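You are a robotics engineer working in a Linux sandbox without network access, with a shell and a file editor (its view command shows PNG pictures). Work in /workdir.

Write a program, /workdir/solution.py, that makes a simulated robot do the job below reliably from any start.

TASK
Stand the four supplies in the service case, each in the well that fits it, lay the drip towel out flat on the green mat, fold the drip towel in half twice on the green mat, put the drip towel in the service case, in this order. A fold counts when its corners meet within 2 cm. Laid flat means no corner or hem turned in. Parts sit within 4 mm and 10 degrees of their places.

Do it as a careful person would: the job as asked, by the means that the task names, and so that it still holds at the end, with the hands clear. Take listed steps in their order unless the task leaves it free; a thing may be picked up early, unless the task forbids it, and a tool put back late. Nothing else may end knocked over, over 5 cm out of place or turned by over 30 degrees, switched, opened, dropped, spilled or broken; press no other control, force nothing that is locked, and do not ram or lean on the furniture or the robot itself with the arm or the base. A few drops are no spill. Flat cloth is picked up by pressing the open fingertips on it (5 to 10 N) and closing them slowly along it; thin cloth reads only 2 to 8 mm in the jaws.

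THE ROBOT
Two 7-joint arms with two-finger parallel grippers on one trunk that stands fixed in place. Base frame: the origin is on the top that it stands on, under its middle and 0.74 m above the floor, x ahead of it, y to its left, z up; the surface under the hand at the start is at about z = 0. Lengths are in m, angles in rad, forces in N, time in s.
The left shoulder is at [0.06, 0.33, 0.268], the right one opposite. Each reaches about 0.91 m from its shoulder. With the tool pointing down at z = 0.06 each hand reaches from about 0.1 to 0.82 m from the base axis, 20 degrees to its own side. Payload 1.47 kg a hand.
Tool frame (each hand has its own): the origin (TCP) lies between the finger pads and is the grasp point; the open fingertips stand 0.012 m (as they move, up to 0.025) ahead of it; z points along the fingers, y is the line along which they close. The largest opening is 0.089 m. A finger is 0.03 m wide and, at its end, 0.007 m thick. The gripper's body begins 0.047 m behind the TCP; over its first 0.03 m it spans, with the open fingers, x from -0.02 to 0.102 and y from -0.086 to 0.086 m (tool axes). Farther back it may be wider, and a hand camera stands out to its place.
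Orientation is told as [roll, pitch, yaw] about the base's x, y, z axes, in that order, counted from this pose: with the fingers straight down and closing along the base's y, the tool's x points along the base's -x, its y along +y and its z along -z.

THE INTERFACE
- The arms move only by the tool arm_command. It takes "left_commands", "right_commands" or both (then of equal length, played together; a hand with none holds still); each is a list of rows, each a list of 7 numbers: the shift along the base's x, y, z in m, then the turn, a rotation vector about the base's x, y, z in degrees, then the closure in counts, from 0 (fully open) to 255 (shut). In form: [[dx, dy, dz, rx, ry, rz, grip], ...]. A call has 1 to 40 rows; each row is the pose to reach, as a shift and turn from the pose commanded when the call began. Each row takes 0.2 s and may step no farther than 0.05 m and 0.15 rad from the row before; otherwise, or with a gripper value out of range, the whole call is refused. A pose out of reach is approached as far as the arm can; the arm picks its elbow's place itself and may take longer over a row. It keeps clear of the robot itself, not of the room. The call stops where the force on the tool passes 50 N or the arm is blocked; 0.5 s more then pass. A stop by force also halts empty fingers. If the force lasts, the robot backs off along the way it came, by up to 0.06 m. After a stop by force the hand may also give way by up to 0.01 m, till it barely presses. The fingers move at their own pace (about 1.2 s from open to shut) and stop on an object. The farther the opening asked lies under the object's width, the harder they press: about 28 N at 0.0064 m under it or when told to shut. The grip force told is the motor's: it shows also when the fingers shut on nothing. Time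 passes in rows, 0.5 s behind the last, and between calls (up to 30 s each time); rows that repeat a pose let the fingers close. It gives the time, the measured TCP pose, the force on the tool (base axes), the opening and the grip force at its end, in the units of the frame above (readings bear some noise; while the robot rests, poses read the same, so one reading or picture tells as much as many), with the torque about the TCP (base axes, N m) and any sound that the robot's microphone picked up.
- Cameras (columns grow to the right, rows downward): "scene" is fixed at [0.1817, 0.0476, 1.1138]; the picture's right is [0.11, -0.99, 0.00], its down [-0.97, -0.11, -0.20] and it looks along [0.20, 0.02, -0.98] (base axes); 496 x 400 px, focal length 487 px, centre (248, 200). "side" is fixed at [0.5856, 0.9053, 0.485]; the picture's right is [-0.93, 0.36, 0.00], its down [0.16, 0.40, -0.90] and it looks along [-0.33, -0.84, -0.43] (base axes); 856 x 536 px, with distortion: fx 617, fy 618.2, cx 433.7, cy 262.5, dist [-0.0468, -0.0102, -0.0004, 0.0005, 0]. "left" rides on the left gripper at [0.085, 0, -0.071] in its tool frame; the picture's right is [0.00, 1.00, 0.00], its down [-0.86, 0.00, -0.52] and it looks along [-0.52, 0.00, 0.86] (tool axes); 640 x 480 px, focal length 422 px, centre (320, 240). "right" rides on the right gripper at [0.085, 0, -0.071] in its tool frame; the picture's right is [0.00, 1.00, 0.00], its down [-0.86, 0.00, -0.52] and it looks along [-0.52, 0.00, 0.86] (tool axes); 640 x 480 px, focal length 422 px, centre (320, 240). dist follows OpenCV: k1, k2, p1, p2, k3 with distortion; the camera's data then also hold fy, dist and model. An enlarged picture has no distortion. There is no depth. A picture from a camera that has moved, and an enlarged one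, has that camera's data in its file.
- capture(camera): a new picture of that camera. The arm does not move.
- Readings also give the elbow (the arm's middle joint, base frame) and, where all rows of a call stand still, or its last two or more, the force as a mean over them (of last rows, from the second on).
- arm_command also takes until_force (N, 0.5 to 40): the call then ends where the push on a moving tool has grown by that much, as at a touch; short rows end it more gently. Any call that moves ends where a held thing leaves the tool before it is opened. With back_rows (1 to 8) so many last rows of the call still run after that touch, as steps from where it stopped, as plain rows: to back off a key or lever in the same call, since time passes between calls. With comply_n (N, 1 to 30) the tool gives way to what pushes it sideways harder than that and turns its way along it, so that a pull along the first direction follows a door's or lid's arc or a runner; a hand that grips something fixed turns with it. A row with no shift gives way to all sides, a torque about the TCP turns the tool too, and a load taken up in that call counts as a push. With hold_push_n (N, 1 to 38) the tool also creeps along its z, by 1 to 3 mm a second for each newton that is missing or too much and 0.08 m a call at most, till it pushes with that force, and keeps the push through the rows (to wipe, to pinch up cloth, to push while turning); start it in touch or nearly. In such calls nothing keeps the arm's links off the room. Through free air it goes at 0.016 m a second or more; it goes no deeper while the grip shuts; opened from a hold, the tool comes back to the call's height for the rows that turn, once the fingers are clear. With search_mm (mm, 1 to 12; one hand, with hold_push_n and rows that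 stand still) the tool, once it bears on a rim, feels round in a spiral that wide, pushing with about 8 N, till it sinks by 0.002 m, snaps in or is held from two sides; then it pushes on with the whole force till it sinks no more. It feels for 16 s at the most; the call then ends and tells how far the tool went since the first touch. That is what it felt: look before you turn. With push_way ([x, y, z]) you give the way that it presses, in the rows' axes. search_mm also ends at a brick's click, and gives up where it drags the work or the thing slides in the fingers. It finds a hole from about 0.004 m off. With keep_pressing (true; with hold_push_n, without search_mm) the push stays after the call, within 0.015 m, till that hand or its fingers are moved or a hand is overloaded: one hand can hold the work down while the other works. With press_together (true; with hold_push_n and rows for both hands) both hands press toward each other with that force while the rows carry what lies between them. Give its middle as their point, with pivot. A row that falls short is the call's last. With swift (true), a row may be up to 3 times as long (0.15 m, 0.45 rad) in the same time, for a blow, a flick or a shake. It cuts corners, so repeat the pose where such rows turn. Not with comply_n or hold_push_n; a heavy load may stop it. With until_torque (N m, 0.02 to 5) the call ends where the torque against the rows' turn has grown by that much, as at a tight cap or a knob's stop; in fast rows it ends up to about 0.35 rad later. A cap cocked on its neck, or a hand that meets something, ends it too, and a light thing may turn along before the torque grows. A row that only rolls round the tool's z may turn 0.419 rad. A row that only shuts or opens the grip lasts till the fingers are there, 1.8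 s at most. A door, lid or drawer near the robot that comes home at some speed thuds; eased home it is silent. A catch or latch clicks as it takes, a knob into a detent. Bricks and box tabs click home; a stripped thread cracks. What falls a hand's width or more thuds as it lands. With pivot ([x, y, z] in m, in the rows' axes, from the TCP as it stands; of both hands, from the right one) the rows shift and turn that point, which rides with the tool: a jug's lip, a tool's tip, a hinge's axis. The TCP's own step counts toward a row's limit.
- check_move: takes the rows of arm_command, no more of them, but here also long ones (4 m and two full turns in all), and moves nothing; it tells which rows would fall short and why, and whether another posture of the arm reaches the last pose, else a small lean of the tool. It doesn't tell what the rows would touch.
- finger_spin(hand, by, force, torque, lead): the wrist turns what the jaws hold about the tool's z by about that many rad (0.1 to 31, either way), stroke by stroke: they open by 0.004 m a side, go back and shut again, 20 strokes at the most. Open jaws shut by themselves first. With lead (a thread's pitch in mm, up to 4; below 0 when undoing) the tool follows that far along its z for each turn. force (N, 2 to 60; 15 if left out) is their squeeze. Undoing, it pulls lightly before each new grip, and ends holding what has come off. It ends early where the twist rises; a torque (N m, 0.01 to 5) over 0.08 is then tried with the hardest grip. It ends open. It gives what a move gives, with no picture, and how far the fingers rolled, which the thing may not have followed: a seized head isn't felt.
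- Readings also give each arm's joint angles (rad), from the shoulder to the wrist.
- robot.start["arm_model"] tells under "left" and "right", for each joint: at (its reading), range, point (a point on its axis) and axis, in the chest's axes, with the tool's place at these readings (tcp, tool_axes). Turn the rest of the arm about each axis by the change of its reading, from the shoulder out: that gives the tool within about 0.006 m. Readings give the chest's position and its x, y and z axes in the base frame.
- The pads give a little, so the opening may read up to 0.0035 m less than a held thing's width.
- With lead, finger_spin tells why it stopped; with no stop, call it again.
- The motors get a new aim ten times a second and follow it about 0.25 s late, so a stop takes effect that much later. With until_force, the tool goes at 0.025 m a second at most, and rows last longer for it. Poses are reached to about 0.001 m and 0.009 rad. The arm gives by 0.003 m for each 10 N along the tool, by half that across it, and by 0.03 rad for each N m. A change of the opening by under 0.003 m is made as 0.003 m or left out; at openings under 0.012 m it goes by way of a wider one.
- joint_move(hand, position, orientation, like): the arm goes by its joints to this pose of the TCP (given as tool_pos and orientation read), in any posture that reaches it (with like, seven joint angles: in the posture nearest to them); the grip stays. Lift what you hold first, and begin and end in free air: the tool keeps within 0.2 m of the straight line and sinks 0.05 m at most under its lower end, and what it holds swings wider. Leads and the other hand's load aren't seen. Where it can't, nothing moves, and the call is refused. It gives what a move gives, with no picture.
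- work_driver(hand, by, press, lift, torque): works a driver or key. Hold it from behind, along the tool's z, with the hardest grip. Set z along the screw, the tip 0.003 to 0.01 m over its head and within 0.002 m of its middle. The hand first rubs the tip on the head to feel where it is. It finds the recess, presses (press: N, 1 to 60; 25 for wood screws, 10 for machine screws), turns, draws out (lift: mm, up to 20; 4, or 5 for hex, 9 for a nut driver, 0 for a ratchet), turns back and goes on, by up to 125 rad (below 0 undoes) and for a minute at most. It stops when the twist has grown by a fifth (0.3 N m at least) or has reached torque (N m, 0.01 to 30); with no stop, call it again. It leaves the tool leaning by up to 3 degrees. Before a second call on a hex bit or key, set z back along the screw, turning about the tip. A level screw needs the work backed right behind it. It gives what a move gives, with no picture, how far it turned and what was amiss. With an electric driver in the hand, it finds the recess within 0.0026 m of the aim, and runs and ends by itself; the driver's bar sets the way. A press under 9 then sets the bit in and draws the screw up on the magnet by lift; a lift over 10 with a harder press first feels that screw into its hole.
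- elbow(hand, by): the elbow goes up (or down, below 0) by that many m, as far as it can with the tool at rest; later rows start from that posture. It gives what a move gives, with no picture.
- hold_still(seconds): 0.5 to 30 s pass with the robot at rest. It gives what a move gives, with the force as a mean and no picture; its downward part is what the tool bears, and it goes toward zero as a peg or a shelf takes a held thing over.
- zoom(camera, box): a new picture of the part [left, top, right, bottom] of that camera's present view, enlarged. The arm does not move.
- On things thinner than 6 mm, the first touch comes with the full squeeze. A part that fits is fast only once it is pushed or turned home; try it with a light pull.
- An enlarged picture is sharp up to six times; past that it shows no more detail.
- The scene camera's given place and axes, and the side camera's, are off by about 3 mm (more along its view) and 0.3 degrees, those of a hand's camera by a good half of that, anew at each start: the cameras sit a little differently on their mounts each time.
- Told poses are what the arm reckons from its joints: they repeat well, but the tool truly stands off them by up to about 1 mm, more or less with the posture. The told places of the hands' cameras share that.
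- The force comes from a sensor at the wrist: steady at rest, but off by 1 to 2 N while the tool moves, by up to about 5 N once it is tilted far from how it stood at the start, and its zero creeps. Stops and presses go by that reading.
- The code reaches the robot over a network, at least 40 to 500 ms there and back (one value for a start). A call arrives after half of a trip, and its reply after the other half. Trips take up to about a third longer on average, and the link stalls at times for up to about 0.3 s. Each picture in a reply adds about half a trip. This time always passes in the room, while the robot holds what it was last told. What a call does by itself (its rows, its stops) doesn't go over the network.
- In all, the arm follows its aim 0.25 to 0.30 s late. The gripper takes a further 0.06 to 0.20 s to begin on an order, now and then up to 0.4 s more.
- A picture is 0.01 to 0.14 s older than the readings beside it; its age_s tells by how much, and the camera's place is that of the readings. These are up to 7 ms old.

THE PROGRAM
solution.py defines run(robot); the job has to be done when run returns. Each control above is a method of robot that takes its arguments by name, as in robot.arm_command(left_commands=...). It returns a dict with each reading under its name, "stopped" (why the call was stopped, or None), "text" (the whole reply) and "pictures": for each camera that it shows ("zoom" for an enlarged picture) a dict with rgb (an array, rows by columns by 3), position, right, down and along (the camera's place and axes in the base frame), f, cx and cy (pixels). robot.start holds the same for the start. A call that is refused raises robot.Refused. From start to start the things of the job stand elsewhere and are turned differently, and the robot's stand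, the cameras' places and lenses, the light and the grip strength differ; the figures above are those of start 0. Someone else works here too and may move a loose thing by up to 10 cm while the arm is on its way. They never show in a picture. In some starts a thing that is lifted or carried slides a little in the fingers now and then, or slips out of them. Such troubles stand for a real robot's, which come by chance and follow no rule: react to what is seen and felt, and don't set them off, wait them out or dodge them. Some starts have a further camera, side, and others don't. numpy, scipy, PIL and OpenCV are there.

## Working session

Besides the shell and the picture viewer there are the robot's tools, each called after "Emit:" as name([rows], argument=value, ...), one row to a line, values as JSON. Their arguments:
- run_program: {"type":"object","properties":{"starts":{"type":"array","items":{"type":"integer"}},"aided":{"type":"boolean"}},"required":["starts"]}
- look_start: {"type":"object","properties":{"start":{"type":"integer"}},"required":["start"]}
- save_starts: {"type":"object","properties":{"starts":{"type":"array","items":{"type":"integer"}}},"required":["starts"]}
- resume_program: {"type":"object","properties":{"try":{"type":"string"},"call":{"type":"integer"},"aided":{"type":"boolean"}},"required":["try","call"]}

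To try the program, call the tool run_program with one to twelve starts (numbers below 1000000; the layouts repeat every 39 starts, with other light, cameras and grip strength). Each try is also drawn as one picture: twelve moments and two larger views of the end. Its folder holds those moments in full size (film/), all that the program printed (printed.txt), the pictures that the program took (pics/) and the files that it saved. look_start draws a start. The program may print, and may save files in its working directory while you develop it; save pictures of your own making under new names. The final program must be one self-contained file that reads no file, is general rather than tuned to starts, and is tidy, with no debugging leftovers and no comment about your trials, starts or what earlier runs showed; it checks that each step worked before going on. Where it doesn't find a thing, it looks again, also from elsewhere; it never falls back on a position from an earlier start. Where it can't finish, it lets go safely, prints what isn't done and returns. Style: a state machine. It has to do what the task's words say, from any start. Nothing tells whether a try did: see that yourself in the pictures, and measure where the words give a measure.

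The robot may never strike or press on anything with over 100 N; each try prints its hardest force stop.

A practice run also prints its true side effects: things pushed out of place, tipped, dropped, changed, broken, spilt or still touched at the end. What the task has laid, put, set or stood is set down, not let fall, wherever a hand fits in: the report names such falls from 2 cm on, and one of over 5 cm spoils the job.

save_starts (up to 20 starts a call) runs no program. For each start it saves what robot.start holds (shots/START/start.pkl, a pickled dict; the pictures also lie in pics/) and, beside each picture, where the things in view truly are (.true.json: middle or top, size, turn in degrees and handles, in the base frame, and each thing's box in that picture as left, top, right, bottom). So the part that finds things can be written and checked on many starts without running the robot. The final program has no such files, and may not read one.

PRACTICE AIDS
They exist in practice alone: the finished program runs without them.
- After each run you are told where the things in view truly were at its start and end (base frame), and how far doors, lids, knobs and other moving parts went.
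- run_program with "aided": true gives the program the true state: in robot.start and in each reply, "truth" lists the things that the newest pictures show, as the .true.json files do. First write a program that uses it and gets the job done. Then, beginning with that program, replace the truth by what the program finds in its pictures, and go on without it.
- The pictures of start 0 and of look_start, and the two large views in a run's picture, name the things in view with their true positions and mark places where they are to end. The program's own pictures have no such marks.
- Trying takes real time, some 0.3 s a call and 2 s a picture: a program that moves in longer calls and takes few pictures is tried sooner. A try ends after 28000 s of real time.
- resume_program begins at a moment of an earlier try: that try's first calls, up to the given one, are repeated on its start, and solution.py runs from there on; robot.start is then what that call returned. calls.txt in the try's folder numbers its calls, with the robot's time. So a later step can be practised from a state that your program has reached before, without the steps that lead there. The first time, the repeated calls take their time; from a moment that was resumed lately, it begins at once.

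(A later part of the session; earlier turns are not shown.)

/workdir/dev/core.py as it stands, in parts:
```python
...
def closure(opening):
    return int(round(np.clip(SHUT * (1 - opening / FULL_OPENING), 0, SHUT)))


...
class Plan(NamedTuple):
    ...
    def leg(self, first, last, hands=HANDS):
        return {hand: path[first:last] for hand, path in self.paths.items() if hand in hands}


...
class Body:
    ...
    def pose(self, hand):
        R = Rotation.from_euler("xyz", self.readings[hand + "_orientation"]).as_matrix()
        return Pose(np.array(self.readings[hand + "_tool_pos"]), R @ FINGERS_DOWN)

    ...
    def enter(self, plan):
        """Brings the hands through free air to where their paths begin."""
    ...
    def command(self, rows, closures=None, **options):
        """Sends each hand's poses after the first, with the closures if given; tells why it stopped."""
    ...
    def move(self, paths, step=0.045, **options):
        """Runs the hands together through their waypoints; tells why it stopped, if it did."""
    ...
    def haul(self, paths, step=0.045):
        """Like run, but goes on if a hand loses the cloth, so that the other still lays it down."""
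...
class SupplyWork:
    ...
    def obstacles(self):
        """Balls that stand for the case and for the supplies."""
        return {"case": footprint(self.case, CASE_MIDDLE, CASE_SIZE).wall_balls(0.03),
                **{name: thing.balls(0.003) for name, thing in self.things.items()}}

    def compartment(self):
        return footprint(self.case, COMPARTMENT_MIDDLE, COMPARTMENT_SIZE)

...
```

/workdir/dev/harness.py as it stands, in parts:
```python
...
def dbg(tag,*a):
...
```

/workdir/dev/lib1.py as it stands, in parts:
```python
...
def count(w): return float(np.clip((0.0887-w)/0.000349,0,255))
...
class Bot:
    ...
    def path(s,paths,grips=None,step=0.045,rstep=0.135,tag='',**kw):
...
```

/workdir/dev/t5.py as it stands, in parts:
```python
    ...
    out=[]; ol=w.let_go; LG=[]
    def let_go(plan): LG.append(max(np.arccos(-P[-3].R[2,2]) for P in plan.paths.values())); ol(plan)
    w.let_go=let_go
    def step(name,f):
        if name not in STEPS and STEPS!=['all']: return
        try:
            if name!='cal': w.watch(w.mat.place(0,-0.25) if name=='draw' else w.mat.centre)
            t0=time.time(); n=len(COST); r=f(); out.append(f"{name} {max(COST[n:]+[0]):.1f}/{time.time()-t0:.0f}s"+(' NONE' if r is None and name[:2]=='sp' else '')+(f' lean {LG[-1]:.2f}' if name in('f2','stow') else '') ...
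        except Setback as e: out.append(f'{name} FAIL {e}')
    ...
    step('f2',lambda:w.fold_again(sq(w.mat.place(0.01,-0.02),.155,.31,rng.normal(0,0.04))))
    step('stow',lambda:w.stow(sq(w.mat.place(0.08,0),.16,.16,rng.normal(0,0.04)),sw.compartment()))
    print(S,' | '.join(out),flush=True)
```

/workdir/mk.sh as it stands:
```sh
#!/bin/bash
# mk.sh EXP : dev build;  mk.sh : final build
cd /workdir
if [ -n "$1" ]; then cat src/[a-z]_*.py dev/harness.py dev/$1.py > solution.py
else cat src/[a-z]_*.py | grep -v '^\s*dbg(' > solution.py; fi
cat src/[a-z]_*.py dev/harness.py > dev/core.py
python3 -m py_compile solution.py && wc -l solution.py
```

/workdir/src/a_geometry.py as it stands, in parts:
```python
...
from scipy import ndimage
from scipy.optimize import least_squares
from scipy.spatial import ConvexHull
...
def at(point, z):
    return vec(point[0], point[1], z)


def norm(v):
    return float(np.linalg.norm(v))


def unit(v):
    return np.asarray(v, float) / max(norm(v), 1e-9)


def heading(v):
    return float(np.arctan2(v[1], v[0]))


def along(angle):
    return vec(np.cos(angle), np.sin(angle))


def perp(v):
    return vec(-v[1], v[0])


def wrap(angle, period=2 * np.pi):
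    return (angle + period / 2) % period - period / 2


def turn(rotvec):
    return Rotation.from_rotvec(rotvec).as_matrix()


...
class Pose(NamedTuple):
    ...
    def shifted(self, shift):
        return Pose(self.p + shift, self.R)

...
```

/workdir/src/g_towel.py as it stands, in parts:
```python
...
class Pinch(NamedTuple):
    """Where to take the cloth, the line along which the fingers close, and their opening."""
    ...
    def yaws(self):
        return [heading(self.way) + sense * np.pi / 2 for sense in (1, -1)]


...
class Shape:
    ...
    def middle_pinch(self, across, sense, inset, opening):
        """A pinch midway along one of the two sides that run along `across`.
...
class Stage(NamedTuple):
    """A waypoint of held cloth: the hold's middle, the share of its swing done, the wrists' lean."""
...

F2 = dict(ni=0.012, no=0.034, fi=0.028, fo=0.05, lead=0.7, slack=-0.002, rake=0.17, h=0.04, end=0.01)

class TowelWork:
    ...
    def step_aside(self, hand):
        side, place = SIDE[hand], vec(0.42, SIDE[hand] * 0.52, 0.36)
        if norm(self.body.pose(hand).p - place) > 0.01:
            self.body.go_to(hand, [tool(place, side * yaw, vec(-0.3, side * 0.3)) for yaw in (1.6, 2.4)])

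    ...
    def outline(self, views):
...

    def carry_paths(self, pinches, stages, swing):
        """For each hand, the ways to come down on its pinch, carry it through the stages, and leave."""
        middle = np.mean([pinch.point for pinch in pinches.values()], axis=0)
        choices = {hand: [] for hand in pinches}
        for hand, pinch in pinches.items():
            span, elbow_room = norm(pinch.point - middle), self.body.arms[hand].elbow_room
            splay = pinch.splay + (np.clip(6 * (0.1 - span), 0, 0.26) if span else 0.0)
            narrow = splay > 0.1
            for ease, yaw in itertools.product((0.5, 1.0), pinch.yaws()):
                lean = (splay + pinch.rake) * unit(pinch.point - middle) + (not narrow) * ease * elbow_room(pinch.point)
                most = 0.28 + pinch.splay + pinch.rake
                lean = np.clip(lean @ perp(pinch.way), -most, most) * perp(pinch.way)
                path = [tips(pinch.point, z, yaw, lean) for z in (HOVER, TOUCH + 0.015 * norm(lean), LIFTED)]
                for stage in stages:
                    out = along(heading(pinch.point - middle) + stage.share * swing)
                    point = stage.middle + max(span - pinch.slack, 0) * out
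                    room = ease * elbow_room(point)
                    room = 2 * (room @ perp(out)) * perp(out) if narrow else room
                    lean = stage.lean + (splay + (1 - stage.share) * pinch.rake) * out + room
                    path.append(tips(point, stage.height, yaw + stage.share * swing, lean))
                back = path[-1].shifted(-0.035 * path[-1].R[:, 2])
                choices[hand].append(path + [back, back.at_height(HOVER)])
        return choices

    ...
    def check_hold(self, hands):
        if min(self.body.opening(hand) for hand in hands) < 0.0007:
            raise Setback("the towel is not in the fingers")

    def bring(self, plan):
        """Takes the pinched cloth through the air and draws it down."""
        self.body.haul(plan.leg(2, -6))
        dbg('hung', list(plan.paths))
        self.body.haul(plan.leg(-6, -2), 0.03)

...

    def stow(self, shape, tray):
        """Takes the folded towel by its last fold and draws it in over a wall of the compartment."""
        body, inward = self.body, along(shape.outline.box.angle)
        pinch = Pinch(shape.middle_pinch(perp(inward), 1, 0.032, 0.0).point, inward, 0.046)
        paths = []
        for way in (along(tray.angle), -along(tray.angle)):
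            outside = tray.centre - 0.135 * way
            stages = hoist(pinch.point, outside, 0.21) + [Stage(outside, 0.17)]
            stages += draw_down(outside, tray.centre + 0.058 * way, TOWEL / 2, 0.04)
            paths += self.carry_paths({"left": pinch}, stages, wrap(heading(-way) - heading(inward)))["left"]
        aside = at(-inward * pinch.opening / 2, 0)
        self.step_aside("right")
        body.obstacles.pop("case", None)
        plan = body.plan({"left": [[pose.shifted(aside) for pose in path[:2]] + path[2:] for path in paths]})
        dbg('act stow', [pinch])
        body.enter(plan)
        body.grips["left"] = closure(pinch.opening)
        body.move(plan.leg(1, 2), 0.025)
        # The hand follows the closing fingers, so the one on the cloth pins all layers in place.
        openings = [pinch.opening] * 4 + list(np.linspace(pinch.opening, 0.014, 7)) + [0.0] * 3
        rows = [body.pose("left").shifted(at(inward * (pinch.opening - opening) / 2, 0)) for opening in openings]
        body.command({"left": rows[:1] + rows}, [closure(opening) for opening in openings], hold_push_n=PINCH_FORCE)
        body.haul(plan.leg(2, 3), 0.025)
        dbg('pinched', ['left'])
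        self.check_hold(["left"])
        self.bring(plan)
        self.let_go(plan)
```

View /workdir/dev/m0.png

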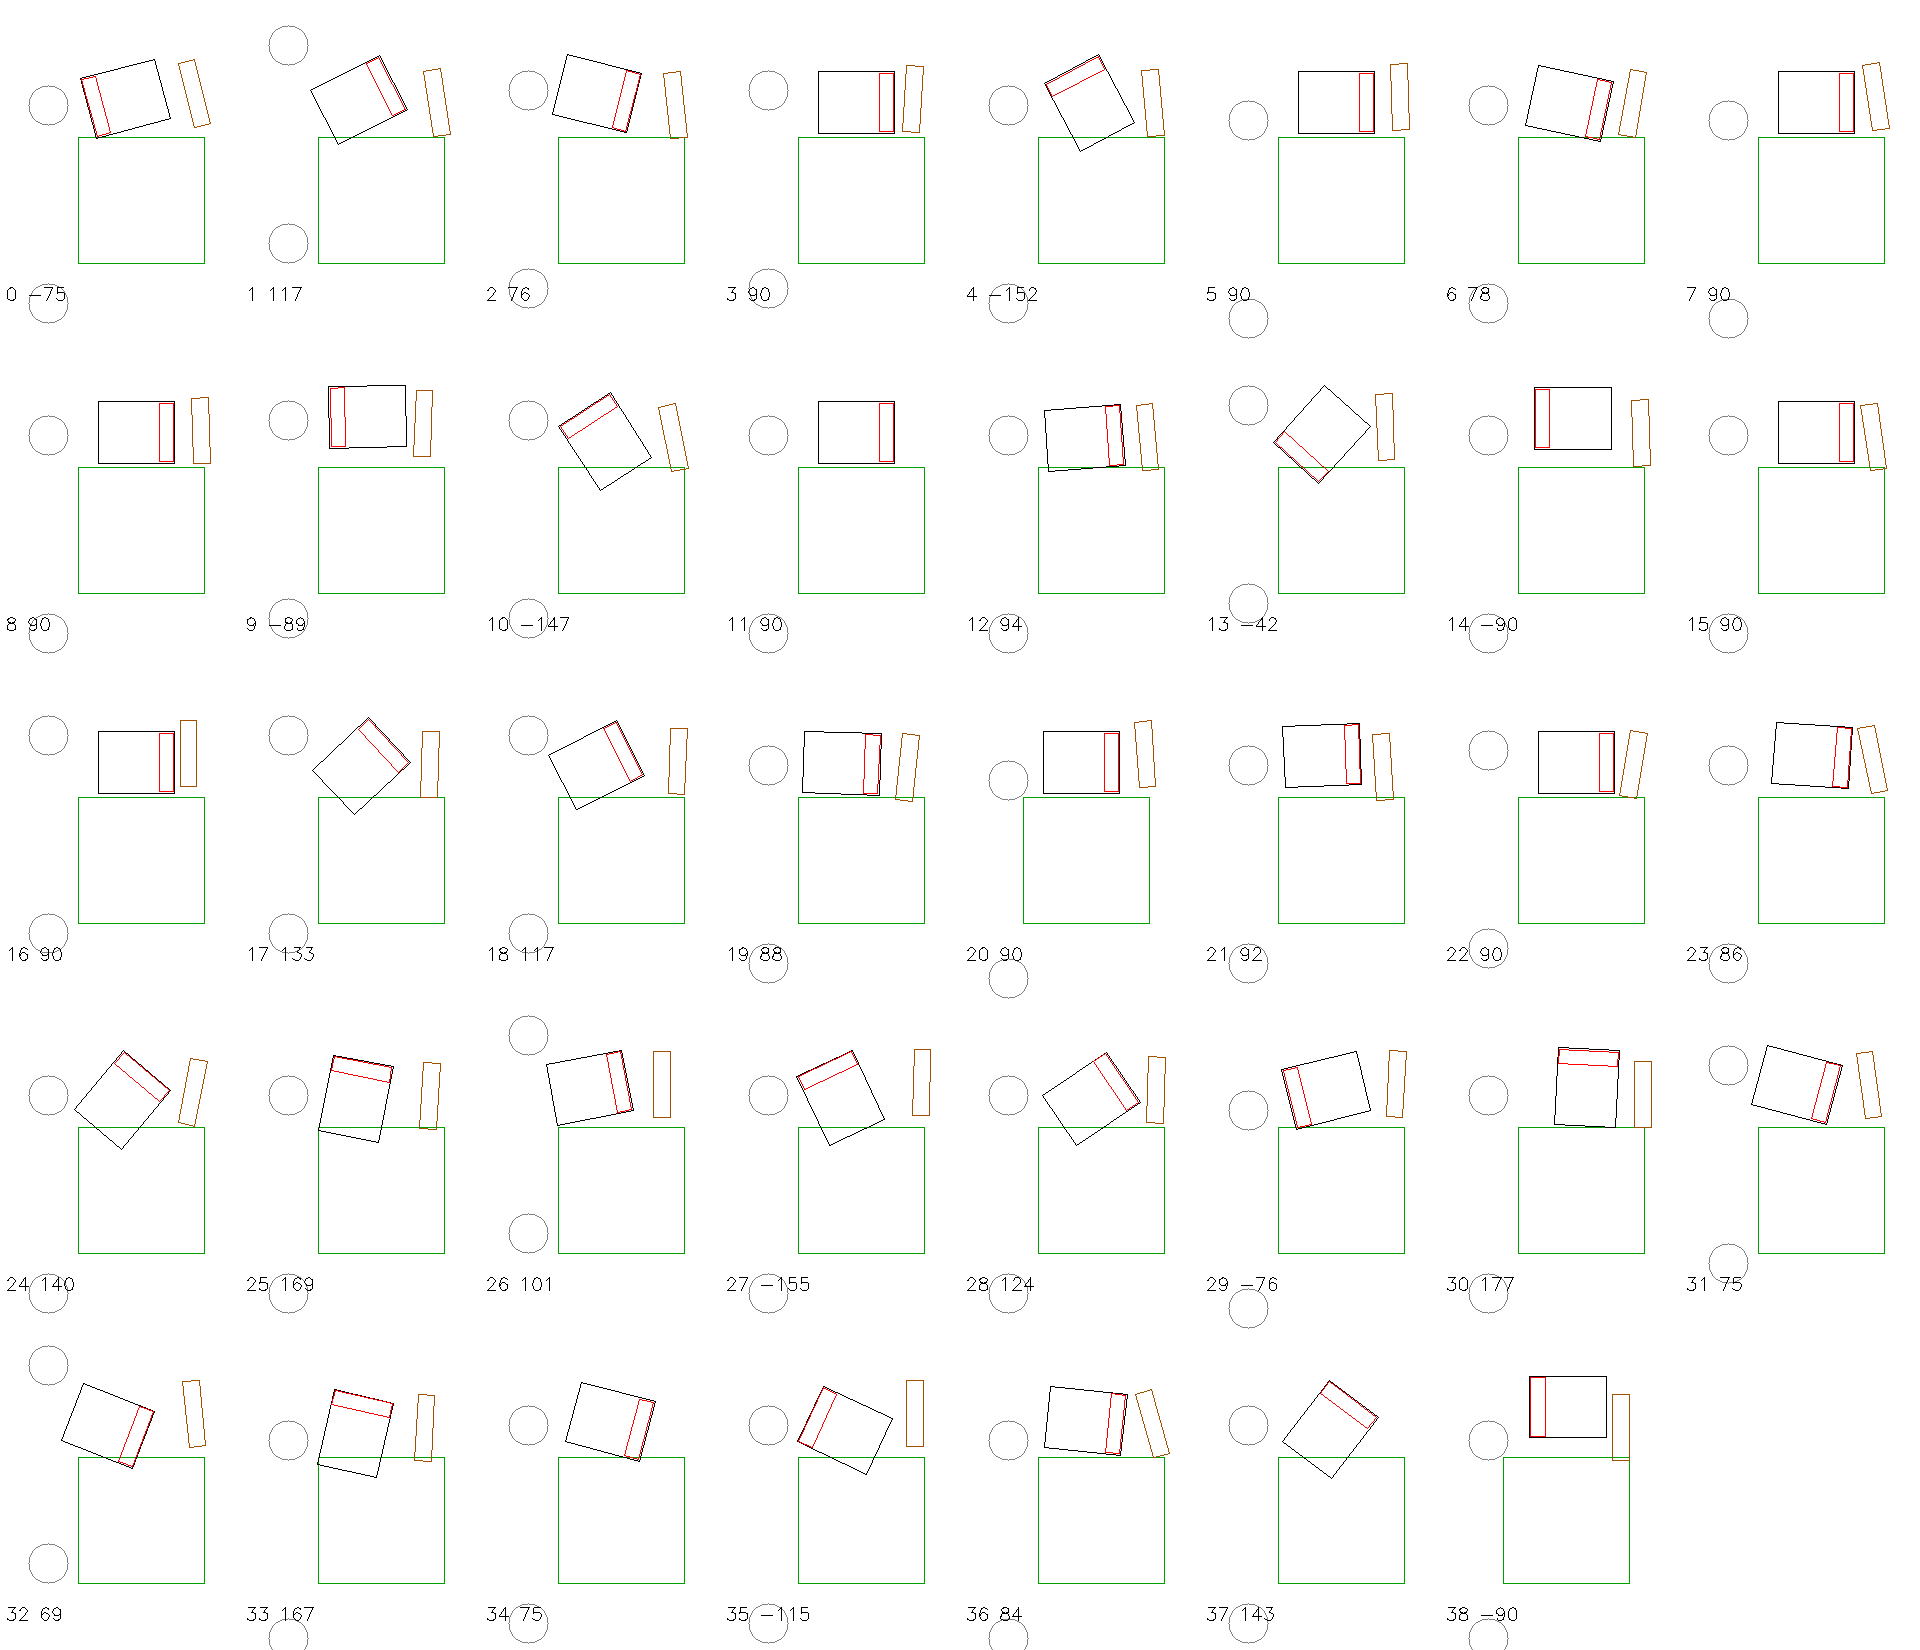

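```bash
cd /workdir
python3 - <<'EOF'
def edit(f):
    global s,name
    name=f; s=open(f).read()
def sub(a,b):
    global s
    assert s.count(a)==1,a; s=s.replace(a,b); open(name,'w').write(s)
edit('src/g_towel.py')
sub('''F2 = dict(''','''def tow(start, outward, tray, way):
    """Stages that tow cloth round a bend and over a wall into the tray; each share is the cloth's turn in rad."""
    gate, end = tray.centre - 0.16 * way, tray.centre + 0.06 * way
    pull = 0.45 * norm(gate - start)
    bend = BPoly(np.array([start, start + pull * outward, gate - pull * way, gate])[:, None], (0, 1))
    points = np.vstack([bend(np.linspace(0, 1, 25)[1:]), np.linspace(gate, end, 16)[1:]])
    stages, tail = [], start - TRAIL * outward
    for point in points:
        tail = point - TRAIL * unit(point - tail)
        height = np.interp(norm(point - end), (0, 0.04, 0.13, 0.22, 0.3), (0.04, 0.05, ST['h'], ST['h'], 0.065))
        stages.append(Stage(point, height, wrap(heading(point - tail) - heading(outward))))
    return stages[2::3]


TRAIL = 0.07
ST = dict(h=0.088, inset=0.032, gap=0.014, lean=0.0, force=7.0, steps=7)
F2 = dict(''')
sub('''    def carry_paths(self, pinches, stages, swing):''','''    def carry_paths(self, pinches, stages, swing, eases=(0.5, 1.0)):''')
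sub('''itertools.product((0.5, 1.0), pinch.yaws())''','''itertools.product(eases, pinch.yaws())''')
i=s.index('    def stow')
sub(s[i:],'''    def stow(self, shape, tray):
        """Takes the folded towel by its last fold and tows it in over a wall of the compartment."""
        body, inward = self.body, along(shape.outline.box.angle)
        pinch = Pinch(shape.middle_pinch(perp(inward), 1, ST['inset'], 0.0).point, inward, ST['inset'] + ST['gap'])
        ways = sorted((along(tray.angle + quarter * np.pi / 2) for quarter in (0, 2, -1)),
                      key=lambda way: -way @ along(self.mat.angle + 1.8))
        self.step_aside("right")
        body.obstacles.pop("case", None)
        aside, tilt = at(-inward * pinch.opening / 2, 0), turn(-ST['lean'] * at(perp(inward), 0))
        paths = [[Pose(pose.p + aside, tilt @ pose.R) for pose in path[:2]] + path[2:] for way in ways[:2] for path in
                 self.carry_paths({"left": pinch}, tow(pinch.point, -inward, tray, way), 1.0, (0, 0.5, 1))["left"]]
        plan = body.plan({"left": paths}, bias=0.3)
        dbg('act stow', [pinch])
        body.enter(plan)
        body.grips["left"] = closure(pinch.opening)
        body.move(plan.leg(1, 2), 0.025)
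        self.scoop(pinch)
        body.haul(plan.leg(2, 3), 0.025)
        dbg('pinched', ['left'])
        self.check_hold(["left"])
        self.bring(plan)
        self.let_go(plan)

    def scoop(self, pinch):
        """Closes the left hand on a folded edge; it follows its fingers, so the one on the cloth pins all layers."""
        body = self.body
        openings = [pinch.opening] * 4 + list(np.linspace(pinch.opening, 0.014, ST['steps'])) + [0.0] * 3
        rows = [body.pose("left").shifted(at(pinch.way * (pinch.opening - opening) / 2, 0)) for opening in openings]
        body.command({"left": rows[:1] + rows}, [closure(opening) for opening in openings], hold_push_n=ST['force'])
''')
edit('src/a_geometry.py')
sub('''from scipy.optimize''','''from scipy.interpolate import BPoly
from scipy.optimize''')
EOF
./mk.sh exp20; cd dev; sed -i "s/LG.append(max(np.arccos(-P\[-3\].R\[2,2\]) for P in plan.paths.values()))/LG.append(max(np.arccos(-P[-3].R[2,2]) for P in plan.paths.values())); P=plan.paths['left']; LG.insert(0,np.degrees(heading(P[-3].p-P[-4].p)))/; s/f' lean {LG\[-1\]:.2f}'/f' lean {LG[-1]:.2f} hd {LG[0]:.0f}'/; s/sq(w.mat.place(0.08,0),.16,.16/sq(w.mat.place(0.065,0),.16,.16/" t5.py; (python3 t5.py stow $(seq 0 2 38) > a.txt 2>&1 &  python3 t5.py stow $(seq 1 2 38) > b.txt 2>&1; wait); sort -n a.txt b.txt | paste - - -; grep -n -E "STATE|^  #18[0-9]" ../runs/029_start19/log.txt | tail -16 | cut -c1-120; sed -n 180,190p ../runs/029_start19/calls.txt
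```

```text
2098 solution.py
0 stow 1.6/3s lean 0.13 hd 105	1 stow 1.7/2s lean 0.36 hd 115	2 stow 1.8/2s lean 0.38 hd 78
3 stow 1.3/3s lean 0.14 hd 90	4 stow 2.6/2s lean 0.30 hd 117	5 stow 1.8/3s lean 0.10 hd 91
6 stow 1.6/2s lean 0.14 hd 79	7 stow 1.8/3s lean 0.10 hd 91	8 stow 1.3/2s lean 0.13 hd 90
9 stow 1.3/3s lean 0.10 hd 91	10 stow 2.3/2s lean 0.35 hd 121	11 stow 1.6/1s lean 0.13 hd 90
12 stow 1.5/3s lean 0.37 hd 94	13 stow 1.8/2s lean 0.40 hd 136	14 stow 1.0/3s lean 0.00 hd 90
15 stow 1.3/3s lean 0.13 hd 90	16 stow 1.3/3s lean 0.13 hd 90	17 stow 1.8/2s lean 0.45 hd 131
18 stow 2.0/3s lean 0.45 hd 115	19 stow 1.7/3s lean 0.36 hd 89	20 stow 3.9/3s lean 0.16 hd 91
21 stow 2.1/3s lean 0.35 hd 93	22 stow 1.2/3s lean 0.14 hd 90	23 stow 1.8/2s lean 0.26 hd 87
24 stow 1.7/3s lean 0.45 hd 138	25 stow 3.4/2s lean 0.18 hd 79	26 stow 1.8/2s lean 0.43 hd 99
27 stow 2.5/2s lean 0.38 hd 113	28 stow 1.5/3s lean 0.38 hd 122	29 stow 1.8/2s lean 0.10 hd 104
30 stow 1.9/3s lean 0.00 hd 87	31 stow 1.7/2s lean 0.39 hd 76	32 stow 3.6/3s lean 0.35 hd 68
33 stow 3.8/2s lean 0.17 hd 78	34 stow 1.9/3s lean 0.13 hd 76	35 stow 1.1/1s lean 0.09 hd 66
36 stow 3.0/3s lean 0.27 hd 86	37 stow 1.8/2s lean 0.42 hd 141	38 stow 1.8/3s lean 0.05 hd 91
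257:STATE FOLD_ONCE
274:STATE INSPECT
287:STATE FOLD_AGAIN
316:STATE INSPECT
320:  #180 [431.9/1086] joint  dq=0.03 | r [ 0.393 -0.199  0.39 ] [-0.09  0.83 -1.64] F=[ 1.6 -0.6 -2.9] w=0.0304 g=0.0 
321:  #181 [433.7/1088] arm_c1  | l [0.394 0.17  0.389] [0.09 0.83 1.64] F=[0.3 1.6 1.5] w=0.0888 g=0.1 q=[ 1.8 -0.3 -1.
322:  #182 [434.9/1089] hold_ {'seconds': 0.5} | l [0.394 0.17  0.389] [0.09 0.83 1.64] F=[0.2 1.6 1.5] w=0.0888 g=0.0 q
323:  #183 x034_fold_l
324:  #184 x035_fold_r
330:STATE STOW
332:  #185 [439.1/1096] joint  dq=0.07 | l [0.385 0.387 0.359] [-0.04  0.47  2.02] F=[ 0.2 -0.2  1. ] w=0.0888 g=0.0 q=[
333:  #186 [440.2/1098] hold_ {'seconds': 0.5} | l [0.385 0.387 0.359] [-0.04  0.46  2.02] F=[0.1 0.1 1.2] w=0.0888 g=0.
334:  #187 x036_stow_l
339:  #188 [442.1/1101] joint  dq=0.02 | r [ 0.419 -0.521  0.36 ] [-0.02  0.43 -2.4 ] F=[ 1.7 -0.3 -1.4] w=0.0883 g=0.1 
342:  #189 [447.8/1108] joint  dq=0.03 | l [0.363 0.018 0.13 ] [ 0.   -0.   -1.43] F=[0.2 0.3 0.1] w=0.0888 g=0.0 q=[ 1.
359:STATE CONFIRM
180 431.9 s joint_move
181 433.7 s arm_command
182 434.9 s hold_still
183 435.0 s capture
184 435.2 s capture
185 439.1 s joint_move
186 440.2 s hold_still
187 440.4 s capture
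188 442.1 s joint_move
189 447.8 s joint_move
190 449.2 s arm_command
```

```bash
cd /workdir; ls; wc -l src/*.py; cat mk.sh; ls runs | tail -20; cat dev/variants.json
```

```text
__pycache__
dev
mk.sh
pics
runs
shots
solution.py
src
start0
  127 src/a_geometry.py
  156 src/b_arm.py
  246 src/c_body.py
  298 src/d_vision.py
  174 src/e_models.py
  344 src/f_supplies.py
  431 src/g_towel.py
  160 src/h_job.py
 1936 total
#!/bin/bash
# mk.sh EXP : dev build;  mk.sh : final build
cd /workdir
if [ -n "$1" ]; then cat src/[a-z]_*.py dev/harness.py dev/$1.py > solution.py
else cat src/[a-z]_*.py | grep -v '^\s*dbg(' > solution.py; fi
cat src/[a-z]_*.py dev/harness.py > dev/core.py
python3 -m py_compile solution.py && wc -l solution.py
028_start2
028_start21
028_start24
028_start29
028_start35
028_start38
028_start4
028_start9
029_start0
029_start11
029_start12
029_start17
029_start19
029_start2
029_start24
029_start29
029_start31
029_start35
029_start4
029_start9
{"0": [{"F2": {}}], "2": [{"F2": {"lead": 0.9, "slack": 0.001, "rake": 0.0}}], "4": [{"F2": {"ni": 0.015, "fi": 0.024, "slack": -0.004, "fo": 0.044}}], "9": [{"F2": {}}], "11": [{"F2": {"lead": 0.9, "slack": 0.001, "rake": 0.0}}], "12": [{"F2": {"ni": 0.015, "fi": 0.024, "slack": -0.004, "fo": 0.044}}], "17": [{"F2": {}}], "19": [{"F2": {"lead": 0.9, "slack": 0.001, "rake": 0.0}}], "24": [{"F2": {"ni": 0.015, "fi": 0.024, "slack": -0.004, "fo": 0.044}}], "29": [{"F2": {}}], "31": [{"F2": {"lead": 0.9, "slack": 0.001, "rake": 0.0}}], "35": [{"F2": {"ni": 0.015, "fi": 0.024, "slack": -0.004, "fo": 0.044}}], "any": [{}]}
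```

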